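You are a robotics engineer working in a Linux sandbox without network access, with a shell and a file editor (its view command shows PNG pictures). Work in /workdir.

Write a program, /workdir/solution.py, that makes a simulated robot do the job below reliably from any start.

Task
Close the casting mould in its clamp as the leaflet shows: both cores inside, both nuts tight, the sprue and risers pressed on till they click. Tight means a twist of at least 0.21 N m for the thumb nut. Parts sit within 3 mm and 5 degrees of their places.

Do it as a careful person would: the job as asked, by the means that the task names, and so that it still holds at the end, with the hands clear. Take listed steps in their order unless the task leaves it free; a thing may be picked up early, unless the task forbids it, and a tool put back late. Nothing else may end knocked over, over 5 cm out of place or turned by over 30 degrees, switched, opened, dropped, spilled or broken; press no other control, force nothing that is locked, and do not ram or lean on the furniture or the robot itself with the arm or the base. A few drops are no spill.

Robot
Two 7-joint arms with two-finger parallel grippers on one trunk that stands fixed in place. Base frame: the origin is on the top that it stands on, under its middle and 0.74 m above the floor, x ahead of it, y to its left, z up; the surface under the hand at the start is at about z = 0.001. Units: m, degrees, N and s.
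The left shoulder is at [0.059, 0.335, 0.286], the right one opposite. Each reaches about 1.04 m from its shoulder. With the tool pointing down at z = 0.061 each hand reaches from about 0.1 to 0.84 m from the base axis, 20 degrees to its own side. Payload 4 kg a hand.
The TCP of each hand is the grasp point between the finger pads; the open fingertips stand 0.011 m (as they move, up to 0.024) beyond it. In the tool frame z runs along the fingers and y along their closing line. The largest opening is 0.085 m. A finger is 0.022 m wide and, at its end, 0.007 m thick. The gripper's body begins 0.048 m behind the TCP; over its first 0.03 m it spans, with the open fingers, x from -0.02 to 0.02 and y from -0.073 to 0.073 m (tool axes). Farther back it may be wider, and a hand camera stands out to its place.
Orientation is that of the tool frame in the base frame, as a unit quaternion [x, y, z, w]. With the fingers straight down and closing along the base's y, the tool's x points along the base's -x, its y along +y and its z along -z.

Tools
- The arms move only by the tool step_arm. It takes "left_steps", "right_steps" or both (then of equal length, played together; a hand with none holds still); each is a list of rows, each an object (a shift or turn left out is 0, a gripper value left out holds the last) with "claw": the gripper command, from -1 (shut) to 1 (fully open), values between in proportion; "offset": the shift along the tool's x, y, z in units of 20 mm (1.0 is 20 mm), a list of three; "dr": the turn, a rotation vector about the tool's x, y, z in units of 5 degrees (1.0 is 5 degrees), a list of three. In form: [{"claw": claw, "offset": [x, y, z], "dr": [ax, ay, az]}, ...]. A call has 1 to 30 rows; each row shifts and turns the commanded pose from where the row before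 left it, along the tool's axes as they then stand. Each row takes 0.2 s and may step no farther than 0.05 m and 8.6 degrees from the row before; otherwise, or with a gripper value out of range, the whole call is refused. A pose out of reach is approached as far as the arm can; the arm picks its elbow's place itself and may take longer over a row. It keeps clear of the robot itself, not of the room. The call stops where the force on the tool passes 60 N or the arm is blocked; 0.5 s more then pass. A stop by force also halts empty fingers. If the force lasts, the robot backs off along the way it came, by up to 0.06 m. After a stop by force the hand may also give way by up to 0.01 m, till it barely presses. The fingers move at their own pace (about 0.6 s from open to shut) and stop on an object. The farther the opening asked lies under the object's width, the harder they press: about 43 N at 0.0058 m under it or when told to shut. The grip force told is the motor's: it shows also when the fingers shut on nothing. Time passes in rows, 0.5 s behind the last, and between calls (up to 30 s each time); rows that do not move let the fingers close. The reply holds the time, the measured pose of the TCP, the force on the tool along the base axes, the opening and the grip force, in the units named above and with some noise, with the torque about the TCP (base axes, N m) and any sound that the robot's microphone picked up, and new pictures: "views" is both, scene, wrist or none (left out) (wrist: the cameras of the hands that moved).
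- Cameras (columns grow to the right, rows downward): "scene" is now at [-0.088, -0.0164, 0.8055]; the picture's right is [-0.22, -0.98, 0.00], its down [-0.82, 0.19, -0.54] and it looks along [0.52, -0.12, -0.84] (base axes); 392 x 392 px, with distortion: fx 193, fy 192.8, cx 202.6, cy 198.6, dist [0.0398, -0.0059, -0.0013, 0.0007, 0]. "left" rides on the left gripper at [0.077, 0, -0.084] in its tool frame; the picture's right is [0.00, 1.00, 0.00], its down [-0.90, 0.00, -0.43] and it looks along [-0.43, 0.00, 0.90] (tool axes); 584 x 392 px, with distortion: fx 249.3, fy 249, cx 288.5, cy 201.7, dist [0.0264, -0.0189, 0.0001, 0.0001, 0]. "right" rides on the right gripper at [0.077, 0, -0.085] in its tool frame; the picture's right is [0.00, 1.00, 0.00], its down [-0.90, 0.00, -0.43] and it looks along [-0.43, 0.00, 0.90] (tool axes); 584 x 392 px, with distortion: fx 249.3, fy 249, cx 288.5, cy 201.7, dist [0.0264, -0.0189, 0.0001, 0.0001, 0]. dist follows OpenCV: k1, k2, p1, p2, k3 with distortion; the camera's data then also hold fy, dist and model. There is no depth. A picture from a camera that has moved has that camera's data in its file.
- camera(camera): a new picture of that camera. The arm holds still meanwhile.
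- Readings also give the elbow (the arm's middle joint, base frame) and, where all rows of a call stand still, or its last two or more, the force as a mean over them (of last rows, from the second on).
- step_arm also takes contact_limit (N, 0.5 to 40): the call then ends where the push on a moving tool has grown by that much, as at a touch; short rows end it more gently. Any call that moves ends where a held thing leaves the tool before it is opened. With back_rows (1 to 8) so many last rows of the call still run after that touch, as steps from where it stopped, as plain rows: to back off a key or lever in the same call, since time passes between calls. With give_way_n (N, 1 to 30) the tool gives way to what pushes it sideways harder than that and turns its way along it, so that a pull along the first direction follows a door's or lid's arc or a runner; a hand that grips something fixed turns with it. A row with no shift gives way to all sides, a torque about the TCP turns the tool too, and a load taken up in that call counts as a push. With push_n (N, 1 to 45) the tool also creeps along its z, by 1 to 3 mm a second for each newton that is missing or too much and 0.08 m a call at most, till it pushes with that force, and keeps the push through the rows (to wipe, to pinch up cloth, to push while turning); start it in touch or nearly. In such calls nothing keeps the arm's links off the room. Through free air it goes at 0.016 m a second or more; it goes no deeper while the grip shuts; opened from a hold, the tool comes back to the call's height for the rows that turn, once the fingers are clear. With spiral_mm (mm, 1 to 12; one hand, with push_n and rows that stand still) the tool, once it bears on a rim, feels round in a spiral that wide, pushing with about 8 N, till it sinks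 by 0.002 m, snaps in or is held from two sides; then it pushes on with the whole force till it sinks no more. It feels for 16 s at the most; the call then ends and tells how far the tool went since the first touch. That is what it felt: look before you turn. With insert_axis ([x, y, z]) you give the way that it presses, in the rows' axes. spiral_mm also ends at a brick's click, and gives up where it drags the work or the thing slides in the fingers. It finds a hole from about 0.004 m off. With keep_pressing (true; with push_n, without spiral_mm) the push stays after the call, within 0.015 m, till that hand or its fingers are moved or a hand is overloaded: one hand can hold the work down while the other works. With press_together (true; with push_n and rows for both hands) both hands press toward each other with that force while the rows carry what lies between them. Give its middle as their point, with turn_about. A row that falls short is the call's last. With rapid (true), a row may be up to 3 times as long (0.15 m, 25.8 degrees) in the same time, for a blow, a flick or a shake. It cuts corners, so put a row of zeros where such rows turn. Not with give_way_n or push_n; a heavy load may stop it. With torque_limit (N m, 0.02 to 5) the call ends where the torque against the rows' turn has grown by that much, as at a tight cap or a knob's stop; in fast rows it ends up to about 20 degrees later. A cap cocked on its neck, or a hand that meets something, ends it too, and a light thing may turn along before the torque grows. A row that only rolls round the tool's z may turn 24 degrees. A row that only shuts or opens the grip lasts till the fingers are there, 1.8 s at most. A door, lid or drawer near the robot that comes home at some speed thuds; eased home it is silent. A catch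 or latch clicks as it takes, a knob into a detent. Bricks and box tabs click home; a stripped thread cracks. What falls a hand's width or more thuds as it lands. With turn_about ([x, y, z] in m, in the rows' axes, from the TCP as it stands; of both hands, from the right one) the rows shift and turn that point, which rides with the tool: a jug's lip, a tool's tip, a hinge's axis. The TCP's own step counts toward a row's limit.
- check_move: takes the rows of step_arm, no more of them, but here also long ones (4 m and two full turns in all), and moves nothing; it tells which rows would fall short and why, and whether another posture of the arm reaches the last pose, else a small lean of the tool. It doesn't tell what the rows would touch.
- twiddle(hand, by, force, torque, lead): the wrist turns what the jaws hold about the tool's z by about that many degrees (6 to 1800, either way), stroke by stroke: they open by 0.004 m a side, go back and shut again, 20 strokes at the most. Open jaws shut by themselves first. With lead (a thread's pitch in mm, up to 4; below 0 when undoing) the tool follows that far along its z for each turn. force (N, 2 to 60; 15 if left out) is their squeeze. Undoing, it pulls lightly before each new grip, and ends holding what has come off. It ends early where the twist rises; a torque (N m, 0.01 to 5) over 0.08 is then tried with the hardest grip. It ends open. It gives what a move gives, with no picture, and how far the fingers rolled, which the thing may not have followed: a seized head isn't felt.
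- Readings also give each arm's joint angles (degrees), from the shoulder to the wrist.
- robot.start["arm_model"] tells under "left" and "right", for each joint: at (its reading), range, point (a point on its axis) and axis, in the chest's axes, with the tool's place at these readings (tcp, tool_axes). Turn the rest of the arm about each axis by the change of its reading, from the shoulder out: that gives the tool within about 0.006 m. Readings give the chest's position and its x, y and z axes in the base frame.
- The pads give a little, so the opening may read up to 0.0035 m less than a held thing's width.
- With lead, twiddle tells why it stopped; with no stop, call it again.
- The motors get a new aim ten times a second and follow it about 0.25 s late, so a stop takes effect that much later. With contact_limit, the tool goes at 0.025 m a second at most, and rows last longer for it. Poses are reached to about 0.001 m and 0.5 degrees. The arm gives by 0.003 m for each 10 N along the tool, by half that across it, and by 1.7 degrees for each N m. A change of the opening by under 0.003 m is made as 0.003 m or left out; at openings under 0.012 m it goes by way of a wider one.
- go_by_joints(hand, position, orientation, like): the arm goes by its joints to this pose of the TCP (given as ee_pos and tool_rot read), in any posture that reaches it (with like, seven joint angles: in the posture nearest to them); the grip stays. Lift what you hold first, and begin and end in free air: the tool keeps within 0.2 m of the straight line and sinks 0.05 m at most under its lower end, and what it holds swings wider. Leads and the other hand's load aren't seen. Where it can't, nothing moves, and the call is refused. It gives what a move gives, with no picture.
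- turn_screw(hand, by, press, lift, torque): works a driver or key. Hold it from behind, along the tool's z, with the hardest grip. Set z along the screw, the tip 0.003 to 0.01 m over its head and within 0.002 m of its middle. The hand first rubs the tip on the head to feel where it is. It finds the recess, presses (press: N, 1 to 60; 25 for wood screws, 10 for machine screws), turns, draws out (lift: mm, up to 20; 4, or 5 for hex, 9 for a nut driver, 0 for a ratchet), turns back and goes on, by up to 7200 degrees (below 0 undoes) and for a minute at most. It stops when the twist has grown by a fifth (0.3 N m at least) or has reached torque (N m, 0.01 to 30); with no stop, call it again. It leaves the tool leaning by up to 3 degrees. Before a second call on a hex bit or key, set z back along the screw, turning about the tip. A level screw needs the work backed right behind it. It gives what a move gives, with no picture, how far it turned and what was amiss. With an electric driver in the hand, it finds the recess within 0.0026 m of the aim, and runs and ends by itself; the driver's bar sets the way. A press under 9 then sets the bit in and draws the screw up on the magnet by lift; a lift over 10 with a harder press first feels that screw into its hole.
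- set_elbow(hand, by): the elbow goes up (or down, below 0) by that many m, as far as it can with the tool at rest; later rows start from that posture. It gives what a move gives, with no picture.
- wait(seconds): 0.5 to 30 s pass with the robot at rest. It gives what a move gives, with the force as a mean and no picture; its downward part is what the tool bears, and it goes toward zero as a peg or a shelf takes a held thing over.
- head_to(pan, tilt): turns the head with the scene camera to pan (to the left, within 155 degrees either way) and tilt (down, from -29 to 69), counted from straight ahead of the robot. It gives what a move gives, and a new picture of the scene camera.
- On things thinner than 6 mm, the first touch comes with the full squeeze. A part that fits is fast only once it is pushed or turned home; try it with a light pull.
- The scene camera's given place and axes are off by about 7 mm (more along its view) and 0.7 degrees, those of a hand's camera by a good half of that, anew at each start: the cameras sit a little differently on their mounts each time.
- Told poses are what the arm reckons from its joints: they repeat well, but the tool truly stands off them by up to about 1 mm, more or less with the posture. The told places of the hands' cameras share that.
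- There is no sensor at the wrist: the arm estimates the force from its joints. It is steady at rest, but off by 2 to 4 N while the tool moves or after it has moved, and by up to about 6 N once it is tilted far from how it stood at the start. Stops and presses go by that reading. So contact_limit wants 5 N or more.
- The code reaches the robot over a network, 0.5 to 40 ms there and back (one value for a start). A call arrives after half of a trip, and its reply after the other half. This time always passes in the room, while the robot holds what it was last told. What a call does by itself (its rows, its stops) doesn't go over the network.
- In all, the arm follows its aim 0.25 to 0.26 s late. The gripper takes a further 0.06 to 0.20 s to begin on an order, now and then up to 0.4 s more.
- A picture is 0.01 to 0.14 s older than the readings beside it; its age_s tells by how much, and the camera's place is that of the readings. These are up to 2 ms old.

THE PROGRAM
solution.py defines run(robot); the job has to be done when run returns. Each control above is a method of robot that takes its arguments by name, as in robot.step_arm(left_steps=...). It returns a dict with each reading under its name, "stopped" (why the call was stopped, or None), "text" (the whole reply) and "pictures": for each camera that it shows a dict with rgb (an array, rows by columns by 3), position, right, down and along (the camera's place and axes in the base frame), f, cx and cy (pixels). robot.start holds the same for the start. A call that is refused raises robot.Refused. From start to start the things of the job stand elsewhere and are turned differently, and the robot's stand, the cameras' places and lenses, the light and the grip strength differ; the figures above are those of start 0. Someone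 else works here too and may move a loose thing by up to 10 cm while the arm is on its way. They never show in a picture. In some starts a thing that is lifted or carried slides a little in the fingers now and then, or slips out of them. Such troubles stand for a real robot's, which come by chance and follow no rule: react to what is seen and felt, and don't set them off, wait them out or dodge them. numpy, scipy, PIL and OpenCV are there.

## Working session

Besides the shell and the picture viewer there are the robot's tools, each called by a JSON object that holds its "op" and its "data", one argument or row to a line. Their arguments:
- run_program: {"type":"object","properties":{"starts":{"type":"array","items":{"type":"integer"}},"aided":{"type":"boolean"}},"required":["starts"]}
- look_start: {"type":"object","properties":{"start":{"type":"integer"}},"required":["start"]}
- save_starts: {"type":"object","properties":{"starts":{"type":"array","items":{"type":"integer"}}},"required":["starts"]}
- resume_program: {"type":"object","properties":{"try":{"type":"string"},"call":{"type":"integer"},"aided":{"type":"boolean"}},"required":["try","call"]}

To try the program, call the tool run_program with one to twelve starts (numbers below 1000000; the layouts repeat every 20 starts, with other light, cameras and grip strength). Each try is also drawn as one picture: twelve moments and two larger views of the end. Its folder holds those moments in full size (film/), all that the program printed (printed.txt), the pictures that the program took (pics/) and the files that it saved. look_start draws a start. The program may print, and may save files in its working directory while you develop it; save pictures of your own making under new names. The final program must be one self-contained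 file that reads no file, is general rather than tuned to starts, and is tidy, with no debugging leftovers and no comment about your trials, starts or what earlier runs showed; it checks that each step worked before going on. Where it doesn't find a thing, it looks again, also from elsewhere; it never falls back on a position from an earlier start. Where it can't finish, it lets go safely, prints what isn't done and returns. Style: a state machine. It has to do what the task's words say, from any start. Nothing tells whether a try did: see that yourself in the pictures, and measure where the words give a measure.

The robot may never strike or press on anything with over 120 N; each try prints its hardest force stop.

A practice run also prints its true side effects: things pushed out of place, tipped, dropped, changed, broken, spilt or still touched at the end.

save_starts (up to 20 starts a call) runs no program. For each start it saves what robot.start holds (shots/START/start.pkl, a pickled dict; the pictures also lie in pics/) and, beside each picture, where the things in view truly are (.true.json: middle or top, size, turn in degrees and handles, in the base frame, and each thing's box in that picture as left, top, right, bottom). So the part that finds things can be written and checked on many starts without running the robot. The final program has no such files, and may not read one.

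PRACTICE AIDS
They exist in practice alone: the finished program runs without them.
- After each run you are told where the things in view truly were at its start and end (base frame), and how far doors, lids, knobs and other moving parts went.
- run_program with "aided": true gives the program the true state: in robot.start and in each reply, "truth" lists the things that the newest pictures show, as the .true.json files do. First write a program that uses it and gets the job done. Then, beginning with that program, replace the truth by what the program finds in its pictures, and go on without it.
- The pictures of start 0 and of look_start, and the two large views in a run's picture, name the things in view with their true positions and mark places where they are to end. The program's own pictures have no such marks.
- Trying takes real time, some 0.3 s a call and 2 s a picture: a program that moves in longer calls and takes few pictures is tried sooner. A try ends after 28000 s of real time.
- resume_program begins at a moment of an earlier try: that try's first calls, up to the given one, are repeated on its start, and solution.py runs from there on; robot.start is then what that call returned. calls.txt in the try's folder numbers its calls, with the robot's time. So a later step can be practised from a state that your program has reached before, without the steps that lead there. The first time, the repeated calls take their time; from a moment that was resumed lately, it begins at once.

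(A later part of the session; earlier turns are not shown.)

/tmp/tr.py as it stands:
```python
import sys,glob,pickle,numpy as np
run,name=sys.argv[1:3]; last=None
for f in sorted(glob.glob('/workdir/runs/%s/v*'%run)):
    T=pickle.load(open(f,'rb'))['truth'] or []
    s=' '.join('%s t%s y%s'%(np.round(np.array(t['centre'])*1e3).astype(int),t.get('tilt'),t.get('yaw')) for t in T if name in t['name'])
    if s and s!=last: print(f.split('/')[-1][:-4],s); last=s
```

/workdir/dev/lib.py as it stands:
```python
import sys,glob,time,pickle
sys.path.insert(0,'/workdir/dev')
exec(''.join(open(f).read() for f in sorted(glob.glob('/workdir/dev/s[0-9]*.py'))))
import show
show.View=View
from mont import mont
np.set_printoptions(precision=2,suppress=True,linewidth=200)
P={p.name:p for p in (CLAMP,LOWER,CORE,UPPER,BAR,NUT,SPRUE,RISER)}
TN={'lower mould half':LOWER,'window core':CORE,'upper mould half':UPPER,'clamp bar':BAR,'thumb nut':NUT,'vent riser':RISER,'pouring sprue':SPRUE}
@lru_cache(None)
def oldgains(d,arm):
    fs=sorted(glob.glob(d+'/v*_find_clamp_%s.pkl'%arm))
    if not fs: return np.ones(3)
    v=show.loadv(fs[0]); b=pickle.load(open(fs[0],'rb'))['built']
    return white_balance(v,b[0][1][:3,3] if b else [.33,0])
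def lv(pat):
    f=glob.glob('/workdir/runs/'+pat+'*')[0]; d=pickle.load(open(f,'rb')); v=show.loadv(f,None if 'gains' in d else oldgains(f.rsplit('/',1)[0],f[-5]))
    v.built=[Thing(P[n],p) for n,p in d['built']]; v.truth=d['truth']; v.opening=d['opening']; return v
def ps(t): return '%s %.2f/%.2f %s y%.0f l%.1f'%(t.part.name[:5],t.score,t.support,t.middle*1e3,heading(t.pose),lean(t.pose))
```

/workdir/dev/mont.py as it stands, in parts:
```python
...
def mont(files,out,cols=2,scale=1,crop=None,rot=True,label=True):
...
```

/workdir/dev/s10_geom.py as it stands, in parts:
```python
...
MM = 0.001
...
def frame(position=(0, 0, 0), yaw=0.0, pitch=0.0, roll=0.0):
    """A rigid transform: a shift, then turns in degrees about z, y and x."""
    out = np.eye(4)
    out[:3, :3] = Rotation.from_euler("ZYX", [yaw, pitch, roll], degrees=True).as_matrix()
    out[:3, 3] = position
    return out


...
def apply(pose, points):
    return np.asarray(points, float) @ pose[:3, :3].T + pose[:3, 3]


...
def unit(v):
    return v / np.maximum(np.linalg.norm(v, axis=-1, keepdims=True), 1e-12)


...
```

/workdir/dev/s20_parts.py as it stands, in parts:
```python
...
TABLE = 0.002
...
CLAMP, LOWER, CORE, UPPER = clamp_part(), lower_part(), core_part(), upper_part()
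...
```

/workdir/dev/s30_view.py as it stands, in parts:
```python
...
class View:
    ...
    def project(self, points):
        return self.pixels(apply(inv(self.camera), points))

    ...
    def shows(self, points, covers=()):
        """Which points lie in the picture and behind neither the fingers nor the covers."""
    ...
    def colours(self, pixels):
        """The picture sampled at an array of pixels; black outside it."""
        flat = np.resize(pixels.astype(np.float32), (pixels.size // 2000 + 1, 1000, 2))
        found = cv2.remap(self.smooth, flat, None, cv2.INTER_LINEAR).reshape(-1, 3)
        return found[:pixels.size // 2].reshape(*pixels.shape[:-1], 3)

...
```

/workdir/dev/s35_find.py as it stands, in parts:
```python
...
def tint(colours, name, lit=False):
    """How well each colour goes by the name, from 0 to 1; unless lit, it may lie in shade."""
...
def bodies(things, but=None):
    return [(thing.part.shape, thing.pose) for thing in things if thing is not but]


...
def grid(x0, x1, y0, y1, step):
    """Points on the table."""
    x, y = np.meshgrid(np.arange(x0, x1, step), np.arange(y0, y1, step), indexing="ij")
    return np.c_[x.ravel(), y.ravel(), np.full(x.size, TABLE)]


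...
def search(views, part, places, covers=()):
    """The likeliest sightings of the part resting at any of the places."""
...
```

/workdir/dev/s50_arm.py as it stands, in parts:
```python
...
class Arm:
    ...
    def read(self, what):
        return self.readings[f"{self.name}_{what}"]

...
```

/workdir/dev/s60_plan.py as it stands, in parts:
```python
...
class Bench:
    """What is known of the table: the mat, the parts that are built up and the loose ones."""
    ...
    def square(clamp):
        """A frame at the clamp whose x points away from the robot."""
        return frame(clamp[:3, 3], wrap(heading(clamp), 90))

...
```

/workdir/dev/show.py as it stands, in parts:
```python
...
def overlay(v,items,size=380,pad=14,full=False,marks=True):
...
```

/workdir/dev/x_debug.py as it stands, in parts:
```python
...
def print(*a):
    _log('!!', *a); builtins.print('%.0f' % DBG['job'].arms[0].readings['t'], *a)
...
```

{"op": "run_program", "data": {
  "starts": [40,41,42,43,44,45],
  "aided": true
}}

```text
start 40: the program ran to its end; ended at 629 s after 351 calls; force stops 0; side effects: none; picture: runs/026_start40/film.png
truly, at the start (base frame, m): lower mould half middle [0.232, 0.109, 0.014], turned -102.0 degrees; window core middle [0.329, 0.09, 0.014], turned -66.0 degrees; window core middle [0.284, -0.008, 0.014], turned -108.0 degrees; upper mould half middle [0.375, 0.165, 0.016], turned 159.0 degrees; clamp bar middle [0.216, -0.109, 0.011], turned 13.0 degrees; thumb nut middle [0.235, -0.205, 0.01], turned 119.0 degrees; vent riser middle [0.224, 0.021, 0.009], turned -132.0 degrees; thumb nut middle [0.433, -0.127, 0.01], turned -89.0 degrees; vent riser middle [0.419, -0.052, 0.009], turned 176.0 degrees; pouring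 sprue middle [0.382, -0.233, 0.017], turned -103.0 degrees; mould leaflet middle [0.592, -0.005, 0.133], turned -90.0 degrees; model railway signal middle [0.443, 0.349, 0.028], turned -90.0 degrees; model coal wagon middle [0.368, 0.325, 0.016], turned -94.0 degrees; model lamp post middle [0.443, 0.435, 0.027], turned -90.0 degrees; model steam engine middle [0.368, 0.425, 0.022], turned -85.0 degrees; loft floor middle [0.393, -0.346, 0.019], turned -87.0 degrees
truly, at the end (base frame, m): lower mould half middle [0.338, -0.005, 0.024], turned -90.0 degrees; upper mould half middle [0.338, -0.005, 0.046], turned 90.0 degrees; clamp bar middle [0.428, -0.029, 0.012], turned -75.0 degrees; thumb nut middle [0.235, -0.205, 0.01], turned 119.0 degrees; vent riser middle [0.224, 0.021, 0.009], turned -132.0 degrees; thumb nut middle [0.433, -0.127, 0.01], turned -89.0 degrees; vent riser middle [0.463, -0.069, 0.009], turned -89.0 degrees; pouring sprue middle [0.382, -0.233, 0.017], turned -103.0 degrees; model poplar tree middle [0.333, -0.461, 0.039], turned -85.0 degrees; stone window wall middle [0.248, -0.441, 0.026], turned -92.0 degrees; scenic mill base middle [0.323, -0.631, 0.027], turned -90.0 degrees; scenic river base middle [0.343, 0.635, 0.01], turned -90.0 degrees; millstone middle [0.203, -0.561, 0.008], turned -90.0 degrees; model steam engine middle [0.368, 0.425, 0.022], turned -85.0 degrees; stone door wall middle [0.198, -0.441, 0.026], turned -88.0 degrees; viaduct deck middle [0.213, 0.635, 0.013], turned -90.0 degrees
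25 find_clamp: the clamp is not to be seen
142 approach: the core is no longer where it was
224 check: the core is not seen to be in its seat
314 INJECT clamp bar [ 10. -22.  11.]
314 align: the clamp bar is not between the fingers
329 choose: no way to take the clamp bar
355 choose: no way to take the clamp bar
390 choose: no way to take the clamp bar
415 choose: no way to take the clamp bar
440 choose: no way to take the clamp bar
474 choose: no way to take the clamp bar
501 choose: no way to take the clamp bar
527 choose: no way to take the clamp bar
559 choose: no way to take the clamp bar
587 choose: no way to take the clamp bar
612 choose: no way to take the clamp bar
629 Not done: clamp bar not fitted; thumb nut not fitted; thumb nut not fitted; sprue not fitted; riser not fitted; riser not fitted; nuts not tight

start 41: the program ran to its end; ended at 681 s after 340 calls; force stops 0; side effects: none; picture: runs/026_start41/film.png
truly, at the start (base frame, m): lower mould half middle [0.184, 0.303, 0.014], turned 150.0 degrees; window core middle [0.211, -0.089, 0.014], turned -98.0 degrees; upper mould half middle [0.35, 0.23, 0.016], turned -102.0 degrees; clamp bar middle [0.111, -0.091, 0.011], turned 91.0 degrees; thumb nut middle [0.176, 0.168, 0.01], turned -152.0 degrees; vent riser middle [0.373, 0.095, 0.009], turned 42.0 degrees; thumb nut middle [0.161, 0.038, 0.01], turned -46.0 degrees; vent riser middle [0.373, -0.043, 0.009], turned 37.0 degrees; pouring sprue middle [0.308, -0.085, 0.017], turned 162.0 degrees; mould leaflet middle [0.548, 0.108, 0.133], turned -89.0 degrees; model railway signal middle [0.393, 0.449, 0.028], turned -90.0 degrees; model coal wagon middle [0.318, 0.425, 0.016], turned -94.0 degrees; loft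 floor middle [0.343, -0.246, 0.019], turned -87.0 degrees; sluice gate middle [0.248, -0.226, 0.022], turned -94.0 degrees; short stone wall middle [0.178, -0.201, 0.026], turned 0.0 degrees; short stone wall middle [0.178, -0.251, 0.026], turned 0.0 degrees
truly, at the end (base frame, m): lower mould half middle [0.288, 0.095, 0.024], turned -90.0 degrees; window core middle [0.289, 0.107, 0.036], turned -90.0 degrees; upper mould half middle [0.35, 0.23, 0.016], turned -102.0 degrees; clamp bar middle [0.111, -0.091, 0.011], turned 91.0 degrees; thumb nut middle [0.176, 0.168, 0.01], turned -152.0 degrees; vent riser middle [0.373, 0.095, 0.009], turned 42.0 degrees; thumb nut middle [0.161, 0.038, 0.01], turned -46.0 degrees; vent riser middle [0.373, -0.043, 0.009], turned 37.0 degrees; pouring sprue middle [0.308, -0.085, 0.017], turned 162.0 degrees; model steam engine middle [0.318, 0.525, 0.022], turned -85.0 degrees; scenic mill base middle [0.273, -0.531, 0.027], turned -90.0 degrees; watermill leaflet middle [0.542, -0.531, 0.133], turned -90.0 degrees; model lamp post middle [0.393, 0.535, 0.027], turned -90.0 degrees; long brick parapet middle [0.25, 0.47, 0.011], turned -90.0 degrees; model coal wagon middle [0.318, 0.425, 0.016], turned -94.0 degrees; model railway signal middle [0.393, 0.449, 0.028], turned -90.0 degrees
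175 examine: no core where one was expected
245 grasp: the fingers met something on the way down to the core
282 approach: the core is no longer where it was
330 approach: the core is no longer where it was
372 approach: the core is no longer where it was
409 approach: the core is no longer where it was
457 grasp: the fingers met something on the way down to the core
491 grasp: the fingers met something on the way down to the core
533 grasp: the fingers met something on the way down to the core
588 approach: the core is no longer where it was
638 approach: the core is no longer where it was
672 grasp: the fingers met something on the way down to the core
681 Not done: core not fitted; upper mould half not fitted; clamp bar not fitted; thumb nut not fitted; thumb nut not fitted; sprue not fitted; riser not fitted; riser not fitted; nuts not tight

start 42: the program ran to its end; ended at 573 s after 317 calls; force stops 0; side effects: none; picture: runs/026_start42/film.png
truly, at the start (base frame, m): lower mould half middle [0.177, 0.153, 0.014], turned 145.0 degrees; window core middle [0.389, 0.003, 0.014], turned 31.0 degrees; window core middle [0.262, 0.137, 0.014], turned -111.0 degrees; upper mould half middle [0.374, 0.16, 0.016], turned -79.0 degrees; clamp bar middle [0.22, -0.178, 0.011], turned 159.0 degrees; thumb nut middle [0.366, -0.173, 0.01], turned -128.0 degrees; vent riser middle [0.278, -0.084, 0.009], turned -77.0 degrees; thumb nut middle [0.455, -0.157, 0.01], turned -153.0 degrees; vent riser middle [0.44, -0.065, 0.009], turned 2.0 degrees; pouring sprue middle [0.225, -0.031, 0.017], turned -21.0 degrees; mould leaflet middle [0.596, -0.009, 0.133], turned -91.0 degrees; loft floor middle [0.393, -0.346, 0.019], turned -87.0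 degrees; sluice gate middle [0.298, -0.326, 0.022], turned -94.0 degrees; model coal wagon middle [0.368, 0.325, 0.016], turned -94.0 degrees; model railway signal middle [0.443, 0.349, 0.028], turned -90.0 degrees; short stone wall middle [0.228, -0.301, 0.026], turned 0.0 degrees
truly, at the end (base frame, m): lower mould half middle [0.338, -0.005, 0.024], turned 90.0 degrees; upper mould half middle [0.338, -0.005, 0.046], turned -90.0 degrees; clamp bar middle [0.404, -0.004, 0.011], turned 84.0 degrees; thumb nut middle [0.366, -0.173, 0.01], turned -128.0 degrees; vent riser middle [0.278, -0.084, 0.009], turned -77.0 degrees; thumb nut middle [0.455, -0.157, 0.01], turned -153.0 degrees; vent riser middle [0.44, -0.087, 0.009], turned -95.0 degrees; pouring sprue middle [0.225, -0.031, 0.017], turned -21.0 degrees; model poplar tree middle [0.333, -0.461, 0.039], turned -85.0 degrees; stone window wall middle [0.248, -0.441, 0.026], turned -92.0 degrees; scenic mill base middle [0.323, -0.631, 0.027], turned -90.0 degrees; scenic river base middle [0.343, 0.635, 0.01], turned -90.0 degrees; model steam engine middle [0.368, 0.425, 0.022], turned -85.0 degrees; millstone middle [0.203, -0.561, 0.008], turned -90.0 degrees; stone door wall middle [0.198, -0.441, 0.026], turned -88.0 degrees; viaduct deck middle [0.213, 0.635, 0.013], turned -90.0 degrees
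263 INJECT clamp bar [11.  5.  9.]
264 align: the clamp bar is not between the fingers
278 choose: no way to take the clamp bar
304 choose: no way to take the clamp bar
337 choose: no way to take the clamp bar
364 choose: no way to take the clamp bar
389 choose: no way to take the clamp bar
420 choose: no way to take the clamp bar
445 choose: no way to take the clamp bar
471 choose: no way to take the clamp bar
504 choose: no way to take the clamp bar
530 choose: no way to take the clamp bar
555 choose: no way to take the clamp bar
573 Not done: clamp bar not fitted; thumb nut not fitted; thumb nut not fitted; sprue not fitted; riser not fitted; riser not fitted; nuts not tight

start 43: the program ran to its end; ended at 602 s after 318 calls; force stops 0; side effects: none; picture: runs/026_start43/film.png
truly, at the start (base frame, m): lower mould half middle [0.233, 0.102, 0.014], turned 128.0 degrees; window core middle [0.422, -0.043, 0.014], turned -68.0 degrees; upper mould half middle [0.399, 0.151, 0.016], turned 28.0 degrees; clamp bar middle [0.246, -0.13, 0.011], turned -101.0 degrees; thumb nut middle [0.165, -0.22, 0.01], turned 99.0 degrees; vent riser middle [0.325, -0.141, 0.009], turned -24.0 degrees; thumb nut middle [0.263, 0.02, 0.01], turned -71.0 degrees; vent riser middle [0.306, 0.088, 0.009], turned 173.0 degrees; pouring sprue middle [0.381, -0.149, 0.017], turned -98.0 degrees; loft floor middle [0.393, -0.346, 0.019], turned -87.0 degrees; mould leaflet middle [0.592, -0.005, 0.133], turned -90.0 degrees; sluice gate middle [0.298, -0.326, 0.022], turned -94.0 degrees; model poplar tree middle [0.333, -0.461, 0.039], turned -85.0 degrees; short stone wall middle [0.228, -0.301, 0.026], turned 0.0 degrees; short stone wall middle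 [0.228, -0.351, 0.026], turned 0.0 degrees; model coal wagon middle [0.368, 0.325, 0.016], turned -94.0 degrees
truly, at the end (base frame, m): lower mould half middle [0.338, -0.005, 0.024], turned 90.0 degrees; window core middle [0.338, -0.017, 0.036], turned 0.0 degrees; window core middle [0.338, 0.006, 0.036], turned 0.0 degrees; upper mould half middle [0.338, -0.005, 0.046], turned 90.0 degrees; clamp bar middle [0.281, 0.007, 0.015], turned -90.0 degrees; thumb nut middle [0.165, -0.22, 0.01], turned 99.0 degrees; vent riser middle [0.325, -0.141, 0.009], turned -24.0 degrees; thumb nut middle [0.262, 0.02, 0.01], turned -72.0 degrees; vent riser middle [0.306, 0.088, 0.009], turned 173.0 degrees; pouring sprue middle [0.381, -0.149, 0.017], turned -98.0 degrees; model poplar tree middle [0.333, -0.461, 0.039], turned -85.0 degrees; stone window wall middle [0.248, -0.441, 0.026], turned -92.0 degrees; scenic mill base middle [0.323, -0.631, 0.027], turned -90.0 degrees; scenic river base middle [0.343, 0.635, 0.01], turned -90.0 degrees; millstone middle [0.203, -0.561, 0.008], turned -90.0 degrees; model steam engine middle [0.368, 0.425, 0.022], turned -85.0 degrees
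266 INJECT clamp bar [-14.  14.   0.]
267 align: the clamp bar is not between the fingers
283 choose: no way to take the clamp bar
310 choose: no way to take the clamp bar
344 choose: no way to take the clamp bar
374 choose: no way to take the clamp bar
400 choose: no way to take the clamp bar
434 choose: no way to take the clamp bar
463 choose: no way to take the clamp bar
492 choose: no way to take the clamp bar
528 choose: no way to take the clamp bar
555 choose: no way to take the clamp bar
585 choose: no way to take the clamp bar
602 Not done: clamp bar not fitted; thumb nut not fitted; thumb nut not fitted; sprue not fitted; riser not fitted; riser not fitted; nuts not tight

start 44: the program ran to its end; ended at 596 s after 322 calls; force stops 0; side effects: none; picture: runs/026_start44/film.png
truly, at the start (base frame, m): lower mould half middle [0.142, 0.18, 0.014], turned -100.0 degrees; window core middle [0.229, -0.119, 0.014], turned -7.0 degrees; window core middle [0.345, -0.071, 0.014], turned -59.0 degrees; upper mould half middle [0.261, 0.252, 0.016], turned -49.0 degrees; clamp bar middle [0.171, -0.042, 0.011], turned 97.0 degrees; thumb nut middle [0.367, 0.198, 0.01], turned 138.0 degrees; vent riser middle [0.394, -0.057, 0.009], turned -48.0 degrees; thumb nut middle [0.278, -0.154, 0.01], turned 127.0 degrees; vent riser middle [0.229, 0.154, 0.009], turned 71.0 degrees; pouring sprue middle [0.189, 0.1, 0.017], turned -174.0 degrees; model railway signal middle [0.393, 0.399, 0.028], turned -90.0 degrees; model coal wagon middle [0.318, 0.375, 0.016], turned -94.0 degrees; mould leaflet middle [0.542, 0.045, 0.133], turned -90.0 degrees; model lamp post middle [0.393, 0.485, 0.027], turned -90.0 degrees; model steam engine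 middle [0.318, 0.475, 0.022], turned -85.0 degrees; sluice gate middle [0.248, -0.276, 0.022], turned -94.0 degrees
truly, at the end (base frame, m): lower mould half middle [0.288, 0.045, 0.024], turned -90.0 degrees; window core middle [0.289, 0.058, 0.036], turned 0.0 degrees; window core middle [0.288, 0.033, 0.036], turned 1.0 degrees; upper mould half middle [0.288, 0.046, 0.046], turned -90.0 degrees; clamp bar middle [0.378, 0.026, 0.012], turned 70.0 degrees; thumb nut middle [0.367, 0.198, 0.01], turned 138.0 degrees; vent riser middle [0.398, -0.065, 0.009], turned -104.0 degrees; thumb nut middle [0.278, -0.154, 0.01], turned 127.0 degrees; vent riser middle [0.229, 0.154, 0.009], turned 71.0 degrees; pouring sprue middle [0.189, 0.1, 0.017], turned -174.0 degrees; model steam engine middle [0.318, 0.475, 0.022], turned -85.0 degrees; scenic mill base middle [0.273, -0.581, 0.027], turned -90.0 degrees; model poplar tree middle [0.283, -0.411, 0.039], turned -85.0 degrees; watermill leaflet middle [0.542, -0.581, 0.133], turned -90.0 degrees; model lamp post middle [0.393, 0.485, 0.027], turned -90.0 degrees; scenic river base middle [0.293, 0.685, 0.01], turned -90.0 degrees
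278 INJECT clamp bar [21. -7.  7.]
279 align: the clamp bar is not between the fingers
295 choose: no way to take the clamp bar
320 choose: no way to take the clamp bar
353 choose: no way to take the clamp bar
381 choose: no way to take the clamp bar
406 choose: no way to take the clamp bar
438 choose: no way to take the clamp bar
465 choose: no way to take the clamp bar
491 choose: no way to take the clamp bar
524 choose: no way to take the clamp bar
550 choose: no way to take the clamp bar
576 choose: no way to take the clamp bar
596 Not done: clamp bar not fitted; thumb nut not fitted; thumb nut not fitted; sprue not fitted; riser not fitted; riser not fitted; nuts not tight

start 45: the program ran to its end; ended at 1019 s after 633 calls; force stops 0; side effects: none; picture: runs/026_start45/film.png
truly, at the start (base frame, m): lower mould half middle [0.268, 0.222, 0.014], turned 21.0 degrees; window core middle [0.427, -0.105, 0.014], turned 65.0 degrees; window core middle [0.373, 0.17, 0.014], turned 116.0 degrees; upper mould half middle [0.462, 0.177, 0.016], turned -28.0 degrees; clamp bar middle [0.221, -0.05, 0.011], turned 179.0 degrees; thumb nut middle [0.473, 0.024, 0.01], turned -155.0 degrees; vent riser middle [0.263, -0.123, 0.009], turned -16.0 degrees; thumb nut middle [0.305, 0.035, 0.01], turned -21.0 degrees; vent riser middle [0.368, -0.128, 0.009], turned 100.0 degrees; pouring sprue middle [0.491, -0.122, 0.017], turned -18.0 degrees; sluice gate middle [0.348, -0.276, 0.022], turned -94.0 degrees; loft floor middle [0.443, -0.296, 0.019], turned -87.0 degrees; short stone wall middle [0.278, -0.251, 0.026], turned 0.0 degrees; model coal wagon middle [0.418, 0.375, 0.016], turned -94.0 degrees; short stone wall middle [0.278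, -0.301, 0.026], turned 0.0 degrees; model railway signal middle [0.493, 0.399, 0.028], turned -90.0 degrees
truly, at the end (base frame, m): lower mould half middle [0.388, 0.045, 0.024], turned 90.0 degrees; upper mould half middle [0.388, 0.044, 0.046], turned -90.0 degrees; clamp bar middle [0.388, 0.046, 0.074], turned 90.0 degrees; thumb nut middle [0.388, 0.103, 0.076], turned -8.0 degrees; vent riser middle [0.263, -0.123, 0.009], turned -16.0 degrees; thumb nut middle [0.275, 0.191, 0.01], turned -62.0 degrees; vent riser middle [0.368, -0.128, 0.009], turned 100.0 degrees; pouring sprue middle [0.491, -0.122, 0.017], turned -18.0 degrees; scenic mill base middle [0.373, -0.581, 0.027], turned -90.0 degrees; millstone middle [0.253, -0.511, 0.008], turned -90.0 degrees; model poplar tree middle [0.383, -0.411, 0.039], turned -85.0 degrees; model steam engine middle [0.418, 0.475, 0.022], turned -85.0 degrees; stone window wall middle [0.298, -0.391, 0.026], turned -92.0 degrees; long brick parapet middle [0.308, 0.42, 0.011], turned -89.0 degrees; viaduct deck middle [0.263, 0.685, 0.013], turned -90.0 degrees; stone door wall middle [0.248, -0.391, 0.026], turned -88.0 degrees
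261 INJECT clamp bar [-2. 18.  0.]
262 align: the clamp bar is not between the fingers
357 INJECT thumb nut [16. -5.  5.]
359 heard thud carry
359 align: the thumb nut is not between the fingers
427 slide thumb nut [ 0.  -0.   5.1] v062
437 check: the thumb nut is not seen to be in its seat
472 slide thumb nut [ 0.7  0.  -2.4] v069
492 slide thumb nut [ 0.  -0.   5.1] v073
498 check: the thumb nut is not seen to be in its seat
537 grasp: the thumb nut is not between the fingers
576 slide thumb nut [ 0.3  0.  -1.7] v084
596 slide thumb nut [0. 0. 5.] v088
602 check: the thumb nut is not seen to be in its seat
680 slide thumb nut [-1.6  0.  -0.7] v101
680 insert: the thumb nut did not go into its seat
738 insert: the thumb nut did not go into its seat
810 insert: the thumb nut did not go into its seat
834 slide thumb nut [-1.4 -0.  -0.9] v123
834 insert: the thumb nut did not go into its seat
906 insert: the thumb nut did not go into its seat
935 insert: the thumb nut did not go into its seat
1004 insert: the thumb nut did not go into its seat
1008 give_up: the right arm fell short of its goal (None)
1019 Not done: thumb nut not fitted; thumb nut not fitted; sprue not fitted; riser not fitted; riser not fitted; nuts not tight
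```

```bash
cd /workdir/runs/026_start41; grep -n "" log.txt | awk -F: '{ $1=""; print }' | awk '$1>140 && $1<335' | cut -c1-230
```

```text
  140.5       {'contact_limit'  9} [211.6 -89.6 38.5] y-97.1 l179.7 F [-0.1, 0.0, 1.9] T [0.02, 0.09, -0.09] op 0.0275 0.1  
  141.7     held [-0.8  -0.   37.06] change [-0.92 -0.   -0.01] [ 0.   -0.01 -0.  ] v019 TRUE-est [-0.59 -0.05  0.86] tilt 0
  141.7 carry r core
  146.4 align r core
  146.4     slide [-0.8  -0.   36.98] change [-0.    0.   -0.08] [-0.   -0.01  0.  ] v020 TRUE-est [-0.4  -0.22  0.29] tilt 1
  146.4     fit1 lower 0.88/1.00 [288.5 94.3 12.0] y90.1 l0.0 moved [ 0.23 -0.33 -0.01] v020 TRUE-est [-0.48  0.7   0.01] tilt 0
  152.1 insert r core
  154.2       {'contact_limit'  6} [288.7 107.6 60.6] y-89.7 l179.9 F [-0.9, -0.9, 1.3] T [0.15, -0.07, -0.11] op 0.0128 41.9  stopped in row 8 (right hand)  the force on the tool changed by as much as was asked
  154.2     over seat -0.38
  154.2 release r core
  156.4 check r core
  156.4     fit1 core 0.79/1.00 [289.0 107.4 24.3] y90.4 l0.2 moved [0.84 0.81 0.32] v021 TRUE-est [-0.03 -0.44  0.18] tilt 0
  156.4 survey r core
  174.6     loose upper 1.00 (350 230) l0, thumb 0.94 (177 168) l0, riser 0.90 (373 -43) l94, thumb 0.87 (162 38) l0, riser 0.87 (374 95) l94, sprue 0.83 (308 -85) l90, clamp 0.64 (112 -91) l0, core 0.50 (153 384) l90, core 0.35 (
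  174.6 examine r core
  174.6     cannot r [135.7 342.5 78.5] y-112.1 l180.0
  174.6     cannot r [158.8 339.6 104.3] y-82.1 l180.0
  174.6     cannot r [117.2 356.6 78.5] y-142.1 l180.0
  174.6     cannot r [180.3 348.7 104.3] y-52.1 l180.0
  174.6 !! examine  no core where one was expected
  174.6 recover r core
  189.3 inspect r core
  189.3     -> survey cpu 0.0
  189.3 survey r core
  219.9     loose upper 1.00 (350 229) l0, thumb 0.95 (177 168) l0, thumb 0.92 (162 38) l0, riser 0.92 (373 -43) l94, sprue 0.90 (308 -85) l90, riser 0.85 (373 94) l94, clamp 0.60 (112 -91) l0, thumb 0.35 (117 -30) l180, core 0.35
  219.9 examine r core
  235.8     fit1 core 0.71/0.80 [303.6 -221.2 8.3] y-87.3 l90.0 moved [ 0.03  2.45 -0.07] v027 TRUE-est [-15.12 339.68  27.69] tilt 0
  235.8     fit1 core 0.00/0.00 [160.7 -219.0 8.8] y-0.1 l90.0 moved [-4.31 -0.29  0.22] v027 TRUE-est [116.77 326.03  27.23] tilt 0
  235.8     target core 0.78 [303.6 -221.2 8.3] y-87.3 l90.0 cpu 1.0 v027 TRUE-est [-15.12 339.68  27.69] tilt 0
  235.8 choose r core
  235.8     plan r cost 374 op 27 tw 70>217 tilt 0 [228.3 -129.2 8.5] y90.0 l90.0 cpu 0.9
  235.8 approach r core
  240.6     fit1 core 0.64/0.85 [304.1 -219.6 8.3] y-87.7 l90.0 moved [0.42 1.63 0.01] v028 TRUE-est [-15.54 338.06  27.68] tilt 0
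  240.6     fit2 core 0.66/0.79 [303.8 -219.5 8.4] y-87.4 l90.0 moved [-0.24  0.02  0.06] v028 TRUE-est [-15.29 338.03  27.62] tilt 0
  240.6     fit2 core 0.65/0.79 [303.7 -219.4 7.8] y-87.2 l87.5 moved [-0.31  0.14  0.  ] v028 TRUE-est [-15.23 337.91  27.68] tilt 0
  243.4 grasp r core
  244.8       {'contact_limit'  9} [305.5 -233.8 39.5] y92.1 l180.0 F [-1.0, -0.8, 9.8] T [-0.23, -0.14, -0.07] op 0.0275 0.1  stopped in row 4 (right hand)  the force on the tool changed by as much as was asked
  244.8 !! grasp  the fingers met something on the way down to the core
  244.8 recover r core
  248.1 inspect r core
  267.9     fit3 core -0.04/0.81 [387.8 -253.0 6.7] y-54.0 l101.1 moved [-1.49 -1.14  1.27] v031 
  267.9     fit3 core -1.61/0.71 [393.6 -274.4 -13.7] y-89.6 l66.8 moved [-0.19 -0.82 -2.43] v031 
  267.9     fit3 core 0.34/0.41 [178.1 -252.3 37.7] y4.4 l71.1 moved [-0.1  -0.34 -1.75] v031 
  267.9     fit3 core 0.32/0.41 [181.7 -248.4 25.4] y0.1 l37.8 moved [1.04 0.2  4.71] v031 
  267.9     fit3 core 0.00/0.00 [288.3 82.6 23.9] y90.5 l0.0 moved [-0.01 -0.06 -0.12] v031 
  267.9     -> choose cpu 6.7
  267.9 choose l core
  267.9     plan l cost 334 op 27 tw 156>159 tilt 0 [228.3 -129.2 8.5] y90.0 l90.0 cpu 1.2
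  267.9 approach l core
  281.9     fit1 core 0.00/0.02 [311.8 -239.9 8.4] y92.2 l90.0 moved [0.29 2.06 0.03] v032 
  281.9     fit4 core 0.38/0.02 [311.2 -238.8 7.2] y90.7 l90.0 moved [-0.3   1.15 -1.19] v032 
  281.9     fit4 core 0.32/0.02 [311.0 -238.6 7.5] y90.4 l93.7 moved [-0.43  1.3  -1.58] v032 
  281.9 !! approach  the core is no longer where it was
  281.9 recover l core
  292.1 inspect l core
  310.5     fit3 core 0.33/0.79 [310.7 -275.6 5.1] y-90.2 l83.1 moved [ 0.2  -1.52 -2.48] v035 
  310.5     fit3 core 0.00/0.65 [310.2 -240.7 2.3] y-88.1 l70.5 moved [-0.04 -1.47  0.09] v035 
  310.5     fit3 core 0.35/0.50 [310.9 -272.8 14.2] y89.8 l84.0 moved [-0.96 -0.37 -3.49] v035 
  310.5     fit3 core 0.36/0.53 [310.8 -219.4 12.7] y-89.7 l84.1 moved [-0.79  0.28 -3.52] v035 
  310.5     fit3 core 0.00/0.00 [289.0 81.4 21.4] y90.2 l0.3 moved [ 0.67 -1.3  -2.55] v035 
  310.5     -> choose cpu 4.8
  310.5 choose l core
  324.3     plan r cost 373 op 27 tw 247>195 tilt 0 [226.4 268.8 8.5] y-90.0 l90.0 cpu 1.0
  324.3 approach r core
  330.4     fit1 core 0.01/0.36 [311.5 -218.1 7.9] y-91.3 l90.0 moved [ 0.38  1.5  -0.13] v036 
  330.4     fit4 core 0.26/0.30 [311.1 -219.0 6.3] y-90.6 l90.0 moved [-0.2  -0.81 -1.64] v036 
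  330.4     fit4 core 0.16/0.35 [310.9 -217.5 7.0] y-89.9 l94.8 moved [-0.27  0.63 -1.89] v036 
  330.4 !! approach  the core is no longer where it was
  330.4 recover r core
  333.6 inspect r core
```

```bash
cd /workdir/runs/026_start41; grep -n "loose" log.txt | cut -c1-420 | head -5; ls v0[012]*; python3 ../../dev/show.py v010* v022* v023* v024* v025* v027* -c 3 -s 500 -F -n
```

```text
8:  68.4     loose thumb 0.89 (162 38) l0, riser 0.89 (373 -43) l94, upper 0.87 (349 229) l0, riser 0.83 (373 95) l94, sprue 0.83 (308 -85) l90, thumb 0.76 (176 168) l0, lower 0.75 (183 304) l0, core 0.75 (211 -89) l0, clamp 0.62 (112 -90) l0, core 0.51 (108 50) l90, core 0.35 (152 378) l0 cpu 12.5 v010
35: 116.8     loose upper 0.90 (349 229) l0, riser 0.89 (372 -43) l94, thumb 0.87 (162 38) l0, core 0.84 (211 -89) l0, sprue 0.82 (307 -85) l90, riser 0.81 (372 95) l94, thumb 0.75 (176 169) l0, clamp 0.57 (112 -91) l0, core 0.52 (111 51) l0 cpu 11.3 v016
59: 174.6     loose upper 1.00 (350 230) l0, thumb 0.94 (177 168) l0, riser 0.90 (373 -43) l94, thumb 0.87 (162 38) l0, riser 0.87 (374 95) l94, sprue 0.83 (308 -85) l90, clamp 0.64 (112 -91) l0, core 0.50 (153 384) l90, core 0.35 (319 67) l90, thumb 0.32 (118 -30) l180, thumb 0.31 (117 50) l90 cpu 22.9 v023
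70: 219.9     loose upper 1.00 (350 229) l0, thumb 0.95 (177 168) l0, thumb 0.92 (162 38) l0, riser 0.92 (373 -43) l94, sprue 0.90 (308 -85) l90, riser 0.85 (373 94) l94, clamp 0.60 (112 -91) l0, thumb 0.35 (117 -30) l180, core 0.35 (304 -235) l90, core 0.34 (177 -219) l90, core 0.31 (319 124) l90, core 0.29 (319 74) l90 cpu 32.5 v026
v000_find_clamp_l.pkl
v001_find_clamp_l.pkl
v002_calibrate_l.pkl
v003_calibrate_l.pkl
v004_calibrate_l.pkl
v005_calibrate_l.pkl
v006_calibrate_r.pkl
v007_calibrate_r.pkl
v008_calibrate_r.pkl
v009_calibrate_r.pkl
v010_survey_r.pkl
v011_examine_r.pkl
v012_approach_r.pkl
v013_grasp_r.pkl
v014_align_r.pkl
v015_check_r.pkl
v016_survey_r.pkl
v017_examine_r.pkl
v018_approach_r.pkl
v019_grasp_r.pkl
v020_align_r.pkl
v021_check_r.pkl
v022_survey_r.pkl
v023_survey_r.pkl
v024_survey_r.pkl
v025_survey_r.pkl
v026_survey_r.pkl
v027_examine_r.pkl
v028_approach_r.pkl
v029_inspect_r.pkl
```

View /workdir/a.png

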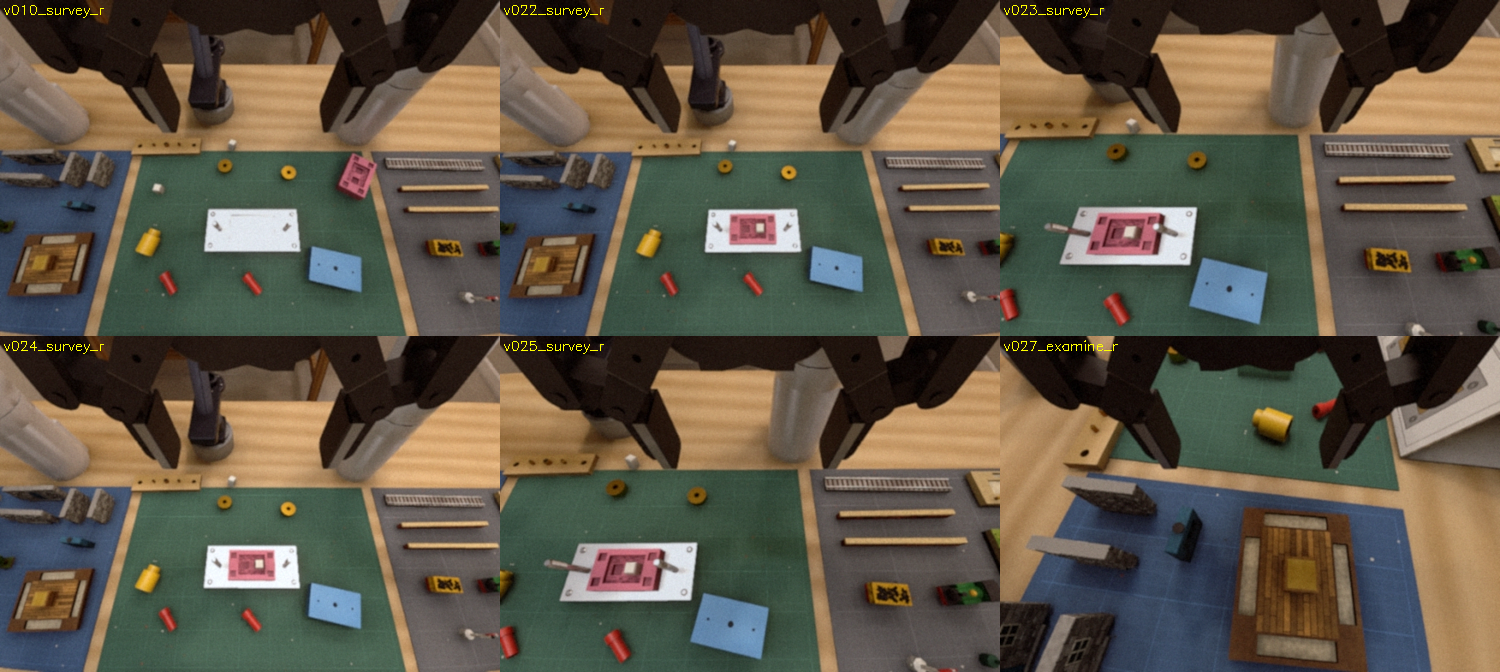

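```bash
cd /workdir/runs; for s in 40 42 43 44; do ls 026_start$s/v*inspect* | head -9 | tail -3 | head -2; done > /tmp/f; cat /tmp/f | tr '\n' ' '; python3 ../dev/show.py $(cat /tmp/f) -c 4 -s 400 -F -n; for s in 40 42 43 44; do python3 /tmp/tr.py 026_start$s "clamp bar" | tail -2; done
```

```text
026_start40/v046_inspect_l.pkl 026_start40/v047_inspect_l.pkl 026_start42/v044_inspect_l.pkl 026_start42/v045_inspect_l.pkl 026_start43/v044_inspect_r.pkl 026_start43/v045_inspect_r.pkl 026_start44/v047_inspect_r.pkl 026_start44/v048_inspect_r.pkl v000_find_clamp_l [ 216 -109   11] t0 y13.0
v046_inspect_l [428 -29  12] t153 y-75.0
v037_grasp_l [ 220 -177   11] t0 y159.0
v038_inspect_l [404  -4  11] t0 y84.0
v000_find_clamp_l [ 246 -130   11] t0 y-101.0
v038_inspect_r [281   7  15] t141 y-90.0
v000_find_clamp_l [171 -42  11] t0 y97.0
v041_inspect_r [378  26  12] t153 y70.0
```

View /workdir/a.png

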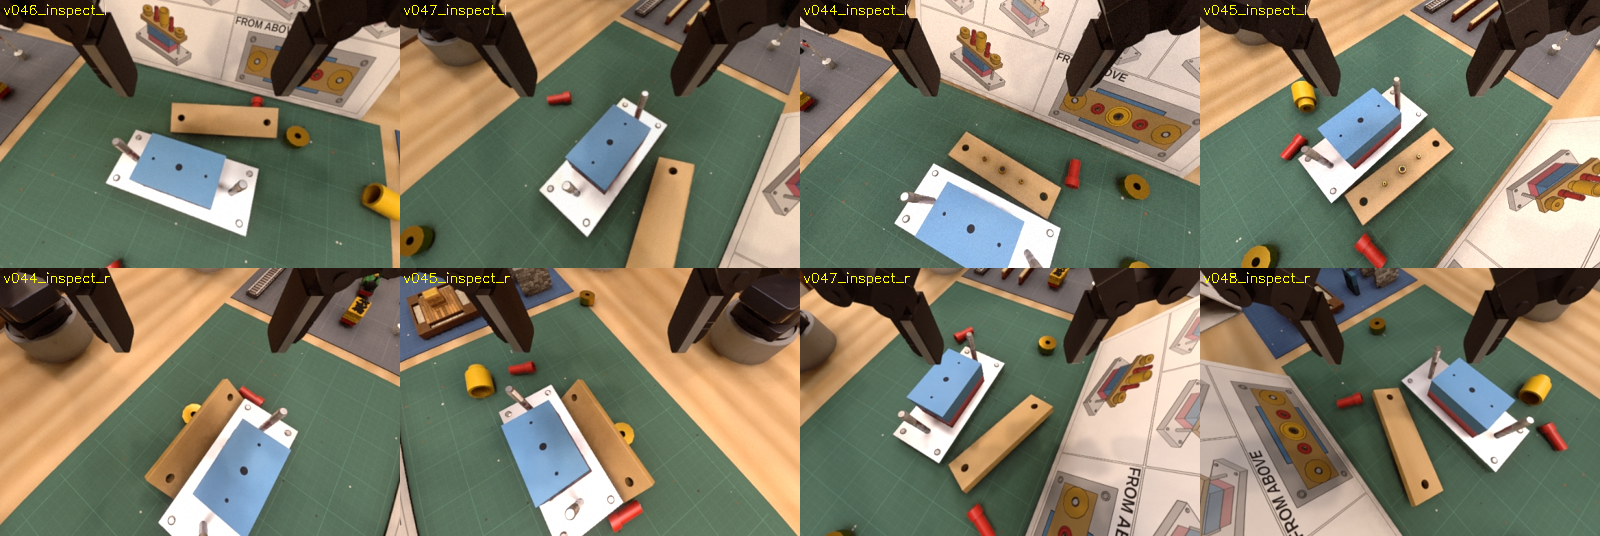

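```bash
cd /workdir; cat > /tmp/t11.py <<'E'
exec(open('/workdir/dev/lib.py').read())
ims=[]
for n in ('026_start41/v010','026_start41/v016','026_start41/v022','026_start41/v023','026_start41/v026','024_start21/v010','024_start21/v024','024_start21/v025'):
    v=lv(n); c=np.array([.109,.051,.0135])
    b=Bench([],v.built[0].pose,(-.166,.154,-.238,.238)); b.built=v.built
    places=b.places(grid(-.03,.03,-.03,.03,3*MM)+c)
    F=sorted(search([v],CORE,places,bodies(v.built)),key=lambda t:-t.score)
    col=v.colours(v.project(np.array([c+[0,0,.0115],c+[0.0065,0,0],c+[0,.03,-.012],c+[0,-.03,-.012]])))
    print(n,[ps(t) for t in F[:2]],col.round().tolist(),tint(col,'white',True))
    ims.append(show.overlay(v,[('core',frame([.109,.051,.002]))],300,25,marks=False))
mont(ims,'/workdir/a.png',4,rot=False)
E
python3 /tmp/t11.py; cd runs; grep -h -B0 "not between the fingers\|heard thud" 01[3-9]*/printed.txt 024*/printed.txt | head -30; grep -l "not between the fingers" 01[3-9]*/printed.txt 024*/printed.txt
```

```text
026_start41/v010 ['core 0.52/0.76 [108.29  50.13   8.33] y83 l90.0', 'core 0.46/0.71 [111.44  50.62  13.57] y75 l0.0'] [[259.0, 231.0, 207.0], [127.0, 110.0, 97.0], [219.0, 169.0, 120.0], [217.0, 166.0, 117.0]] [1.   0.09 0.76 0.63]
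026_start41/v016 ['core 0.52/0.72 [111.6   50.51  13.55] y75 l0.0', 'core 0.51/0.72 [108.36  49.74   8.32] y47 l90.0'] [[231.0, 207.0, 185.0], [118.0, 105.0, 90.0], [196.0, 150.0, 106.0], [194.0, 149.0, 105.0]] [1.   0.   0.69 0.66]
026_start41/v022 ['core 0.47/0.72 [108.54  48.75   8.3 ] y62 l90.0', 'core 0.47/0.74 [111.79  49.68  13.51] y85 l0.0'] [[264.0, 237.0, 215.0], [136.0, 119.0, 107.0], [220.0, 170.0, 122.0], [224.0, 171.0, 122.0]] [1.   0.34 0.88 0.7 ]
026_start41/v023 ['core 0.55/0.70 [112.58  51.19  13.37] y83 l0.0', 'core 0.42/0.55 [107.63  47.71   8.07] y103 l90.0'] [[248.0, 214.0, 188.0], [129.0, 110.0, 90.0], [209.0, 157.0, 106.0], [201.0, 150.0, 99.0]] [1.   0.03 0.22 0.  ]
026_start41/v026 ['core 0.53/0.80 [109.95  50.86   8.54] y-65 l90.0', 'core 0.44/0.89 [100.05  55.67   8.57] y12 l90.0'] [[78.0, 63.0, 53.0], [130.0, 116.0, 105.0], [88.0, 73.0, 58.0], [216.0, 168.0, 120.0]] [0.   0.25 0.   0.77]
024_start21/v010 ['core 0.54/0.83 [108.43  51.87   8.28] y-29 l90.0', 'core 0.48/0.73 [112.31  52.02  13.5 ] y-4 l0.0'] [[242.0, 239.0, 220.0], [133.0, 118.0, 103.0], [229.0, 181.0, 130.0], [225.0, 176.0, 124.0]] [1.   0.27 0.83 0.63]
024_start21/v024 ['core 0.46/0.55 [109.19  51.34  13.39] y75 l0.0', 'core 0.20/0.38 [111.96  52.94   8.45] y-114 l90.0'] [[230.0, 201.0, 180.0], [238.0, 211.0, 187.0], [202.0, 156.0, 107.0], [154.0, 112.0, 68.0]] [1.   1.   0.35 0.  ]
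024_start21/v025 [] [[108.0, 90.0, 73.0], [115.0, 93.0, 71.0], [162.0, 120.0, 79.0], [133.0, 94.0, 51.0]] [0. 0. 0. 0.]
```

View /workdir/a.png

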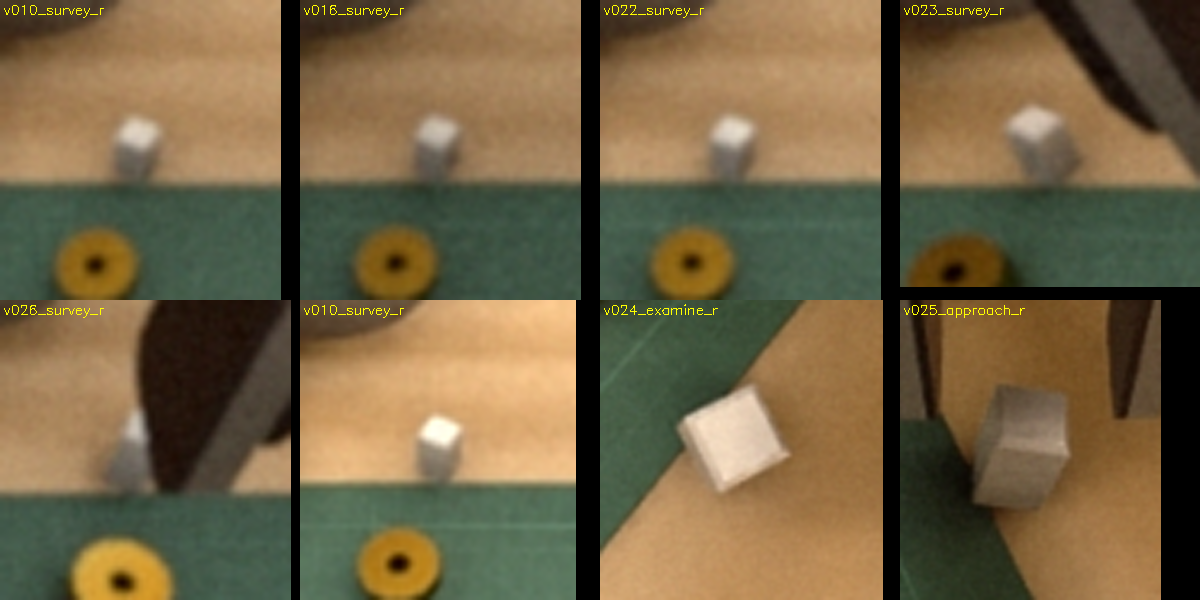

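```bash
cd /workdir; cat > /tmp/t12.py <<'E'
exec(open('/workdir/dev/lib.py').read())
import collections
D=collections.defaultdict(list)
def lg(c):
    l=np.log(c+8); return np.c_[l[:,0]-l[:,1],l[:,2]-l[:,1],l.mean(1)]
for d in sorted(glob.glob('/workdir/runs/019_*')+glob.glob('/workdir/runs/02[456]_*')):
    run=d.split('/')[-1]; fs=[f.split('/')[-1] for f in sorted(glob.glob(d+'/v*'))]
    for f in [f for f in fs if 'survey' in f][:2]+[f for f in fs if 'examine' in f][:14]:
        v=lv(run+'/'+f[:4])
        if not v.truth or not v.built: continue
        cov=bodies(v.built)
        for t in v.truth:
            if t['name'] not in TN or t['centre'][2]>.03 or any(np.linalg.norm(x.middle-t['centre'])<.006 for x in v.built): continue
            part=TN[t['name']]
            if part not in (CORE,) or t['tilt']>5: continue
            pose=frame([*t['centre'][:2],TABLE],t['yaw'])
            top=apply(pose,np.array([[0,0,23],[2,2,23],[-2,-2,23]])*MM)
            if v.shows(top,cov).all(): D['coretop'].append(np.r_[lg(v.colours(v.project(top))).mean(0)])
            for k in range(4):
                p=apply(pose@frame(yaw=90*k),np.array([[6.5,0,9],[6.5,0,14]])*MM); n=(pose@frame(yaw=90*k))[:3,0]
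                if unit(v.eye-p[0])@n>.35 and v.shows(p,cov).all(): D['coreside'].append(lg(v.colours(v.project(p))).mean(0))
        c=Bench.square(v.built[0].pose)
        p=apply(c,grid(-.215,-.19,-.1,.1,.012)*[1,1,0]); p=p[v.shows(p,cov)]
        if len(p)>10: D['wood'].append(np.median(lg(v.colours(v.project(p))),0))
        p=apply(v.built[0].pose,np.array([[50,28,16],[-50,28,16],[50,-28,16],[-50,-28,16]])*MM)
        if v.shows(p,cov[1:]).all(): D['plate'].append(np.median(lg(v.colours(v.project(p))),0))
for k,v in D.items(): print(k,len(v)); print(np.percentile(v,[0,1,5,50,95,99,100],axis=0).T)
E
python3 /tmp/t12.py; cd runs; for d in 0*; do grep -v INJECT $d/printed.txt 2>/dev/null | grep -q "not between" && ! grep -q INJECT $d/printed.txt && (echo $d; grep -v INJECT $d/printed.txt | grep "not between\|thud"); done
```

```text
coretop 215
[[-0.   -0.    0.    0.05  0.14  0.62  0.93]
 [-0.17 -0.15 -0.13 -0.08 -0.    0.09  0.09]
 [ 4.04  4.73  5.15  5.46  5.59  5.64  5.66]]
wood 272
[[-0.24 -0.24  0.07  0.26  0.31  0.63  0.86]
 [-0.51 -0.48 -0.43 -0.37 -0.28  0.05  0.15]
 [ 3.38  4.25  4.6   5.08  5.24  5.27  5.37]]
plate 69
[[-0.01 -0.01 -0.    0.    0.05  0.15  0.21]
 [-0.26 -0.12 -0.05 -0.    0.01  0.01  0.02]
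 [ 4.8   5.02  5.32  5.52  5.63  5.7   5.71]]
coreside 78
[[-0.26 -0.05  0.05  0.13  0.62  0.93  0.93]
 [-0.28 -0.27 -0.25 -0.18  0.07  0.09  0.09]
 [ 4.04  4.04  4.45  4.7   5.01  5.03  5.05]]
```

```bash
cd /workdir/runs; ls 024_start12 | grep -v "^v\|^state" ; for d in 01[3-9]* 02[0-4]*; do if [ -f $d/log.txt ]; then grep -H "!!" $d/log.txt | grep "between\|thud\|slide" | cut -c1-140; fi; done
```

```text
calls.txt
film
film.png
log.txt
pics
printed.txt
solution.py
017_start0/log.txt: 643.1 !! slide sprue [-1.2 -0.   1. ] v064
017_start0/log.txt: 730.6 !! slide riser [-1.4 -0.   1.7] v078
017_start0/log.txt: 818.1 !! slide riser [-1.3 -0.   1.6] v092
017_start1/log.txt: 137.4 !! slide core [-0.  0.  2.] v020
017_start1/log.txt: 523.7 !! slide core [ 1.6  0.  -0.9] v053
017_start16/log.txt: 717.0 !! slide sprue [-1.3 -0.   0.8] v072
017_start16/log.txt: 892.4 !! slide riser [-0.8  0.   1.5] v099
017_start18/log.txt: 766.1 !! slide riser [-1.1 -0.   1.4] v076
017_start18/log.txt: 855.0 !! slide riser [-1.   0.   1.3] v090
017_start18/log.txt: 974.6 !! slide riser [-0.1  0.   3.4] v108
017_start18/log.txt:1048.2 !! slide riser [-0. -0.  5.] v120
017_start18/log.txt:1122.4 !! slide riser [ 0.1 -0.   5.4] v131
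017_start18/log.txt:1285.0 !! slide riser [-0.  -0.   3.9] v154
017_start18/log.txt:1437.9 !! slide riser [ 0.1 -0.   5.6] v177
017_start3/log.txt: 701.1 !! slide sprue [ 1.   0.  -2.9] v072
017_start3/log.txt: 767.9 !! slide riser [-0.  -0.   1.7] v082
019_start11/log.txt:  92.8 !! slide lower mould half [ 0.2 -0.1  6.4] v014
019_start11/log.txt: 167.2 !! slide core [-1.4  0.   0.7] v026
019_start18/log.txt: 858.2 !! slide riser [-1.2  0.   1.5] v087
019_start4/log.txt: 246.7 !! slide clamp bar [ 0.1 -0.   2.6] v041
019_start6/log.txt: 784.3 !! slide riser [-1.3 -0.   1.6] v078
024_start12/log.txt: 169.9 !! slide core [-0.6 -0.1 17.5] v026
024_start12/log.txt: 517.1 !! slide upper mould half [0.3 0.  3.1] v073
024_start12/log.txt: 650.1 !! slide upper mould half [ 0.1 -0.   4.9] v089
024_start12/log.txt: 679.2 !! slide upper mould half [-0.  0.  4.] v092
024_start13/log.txt: 168.2 !! slide lower mould half [-0.9 -0.   1.9] v021
024_start17/log.txt: 828.9 !! slide riser [-0. -0. -2.] v087
024_start19/log.txt: 173.1 !! slide core [ 2.2  0.  -0.8] v027
024_start19/log.txt: 668.0 !! slide sprue [ 1.4  0.  -3.3] v067
024_start20/log.txt: 868.4 !! slide riser [ 0.9  0.  -1.4] v090
024_start21/log.txt:  99.2 !! slide lower mould half [0.  0.  6.4] v014
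```

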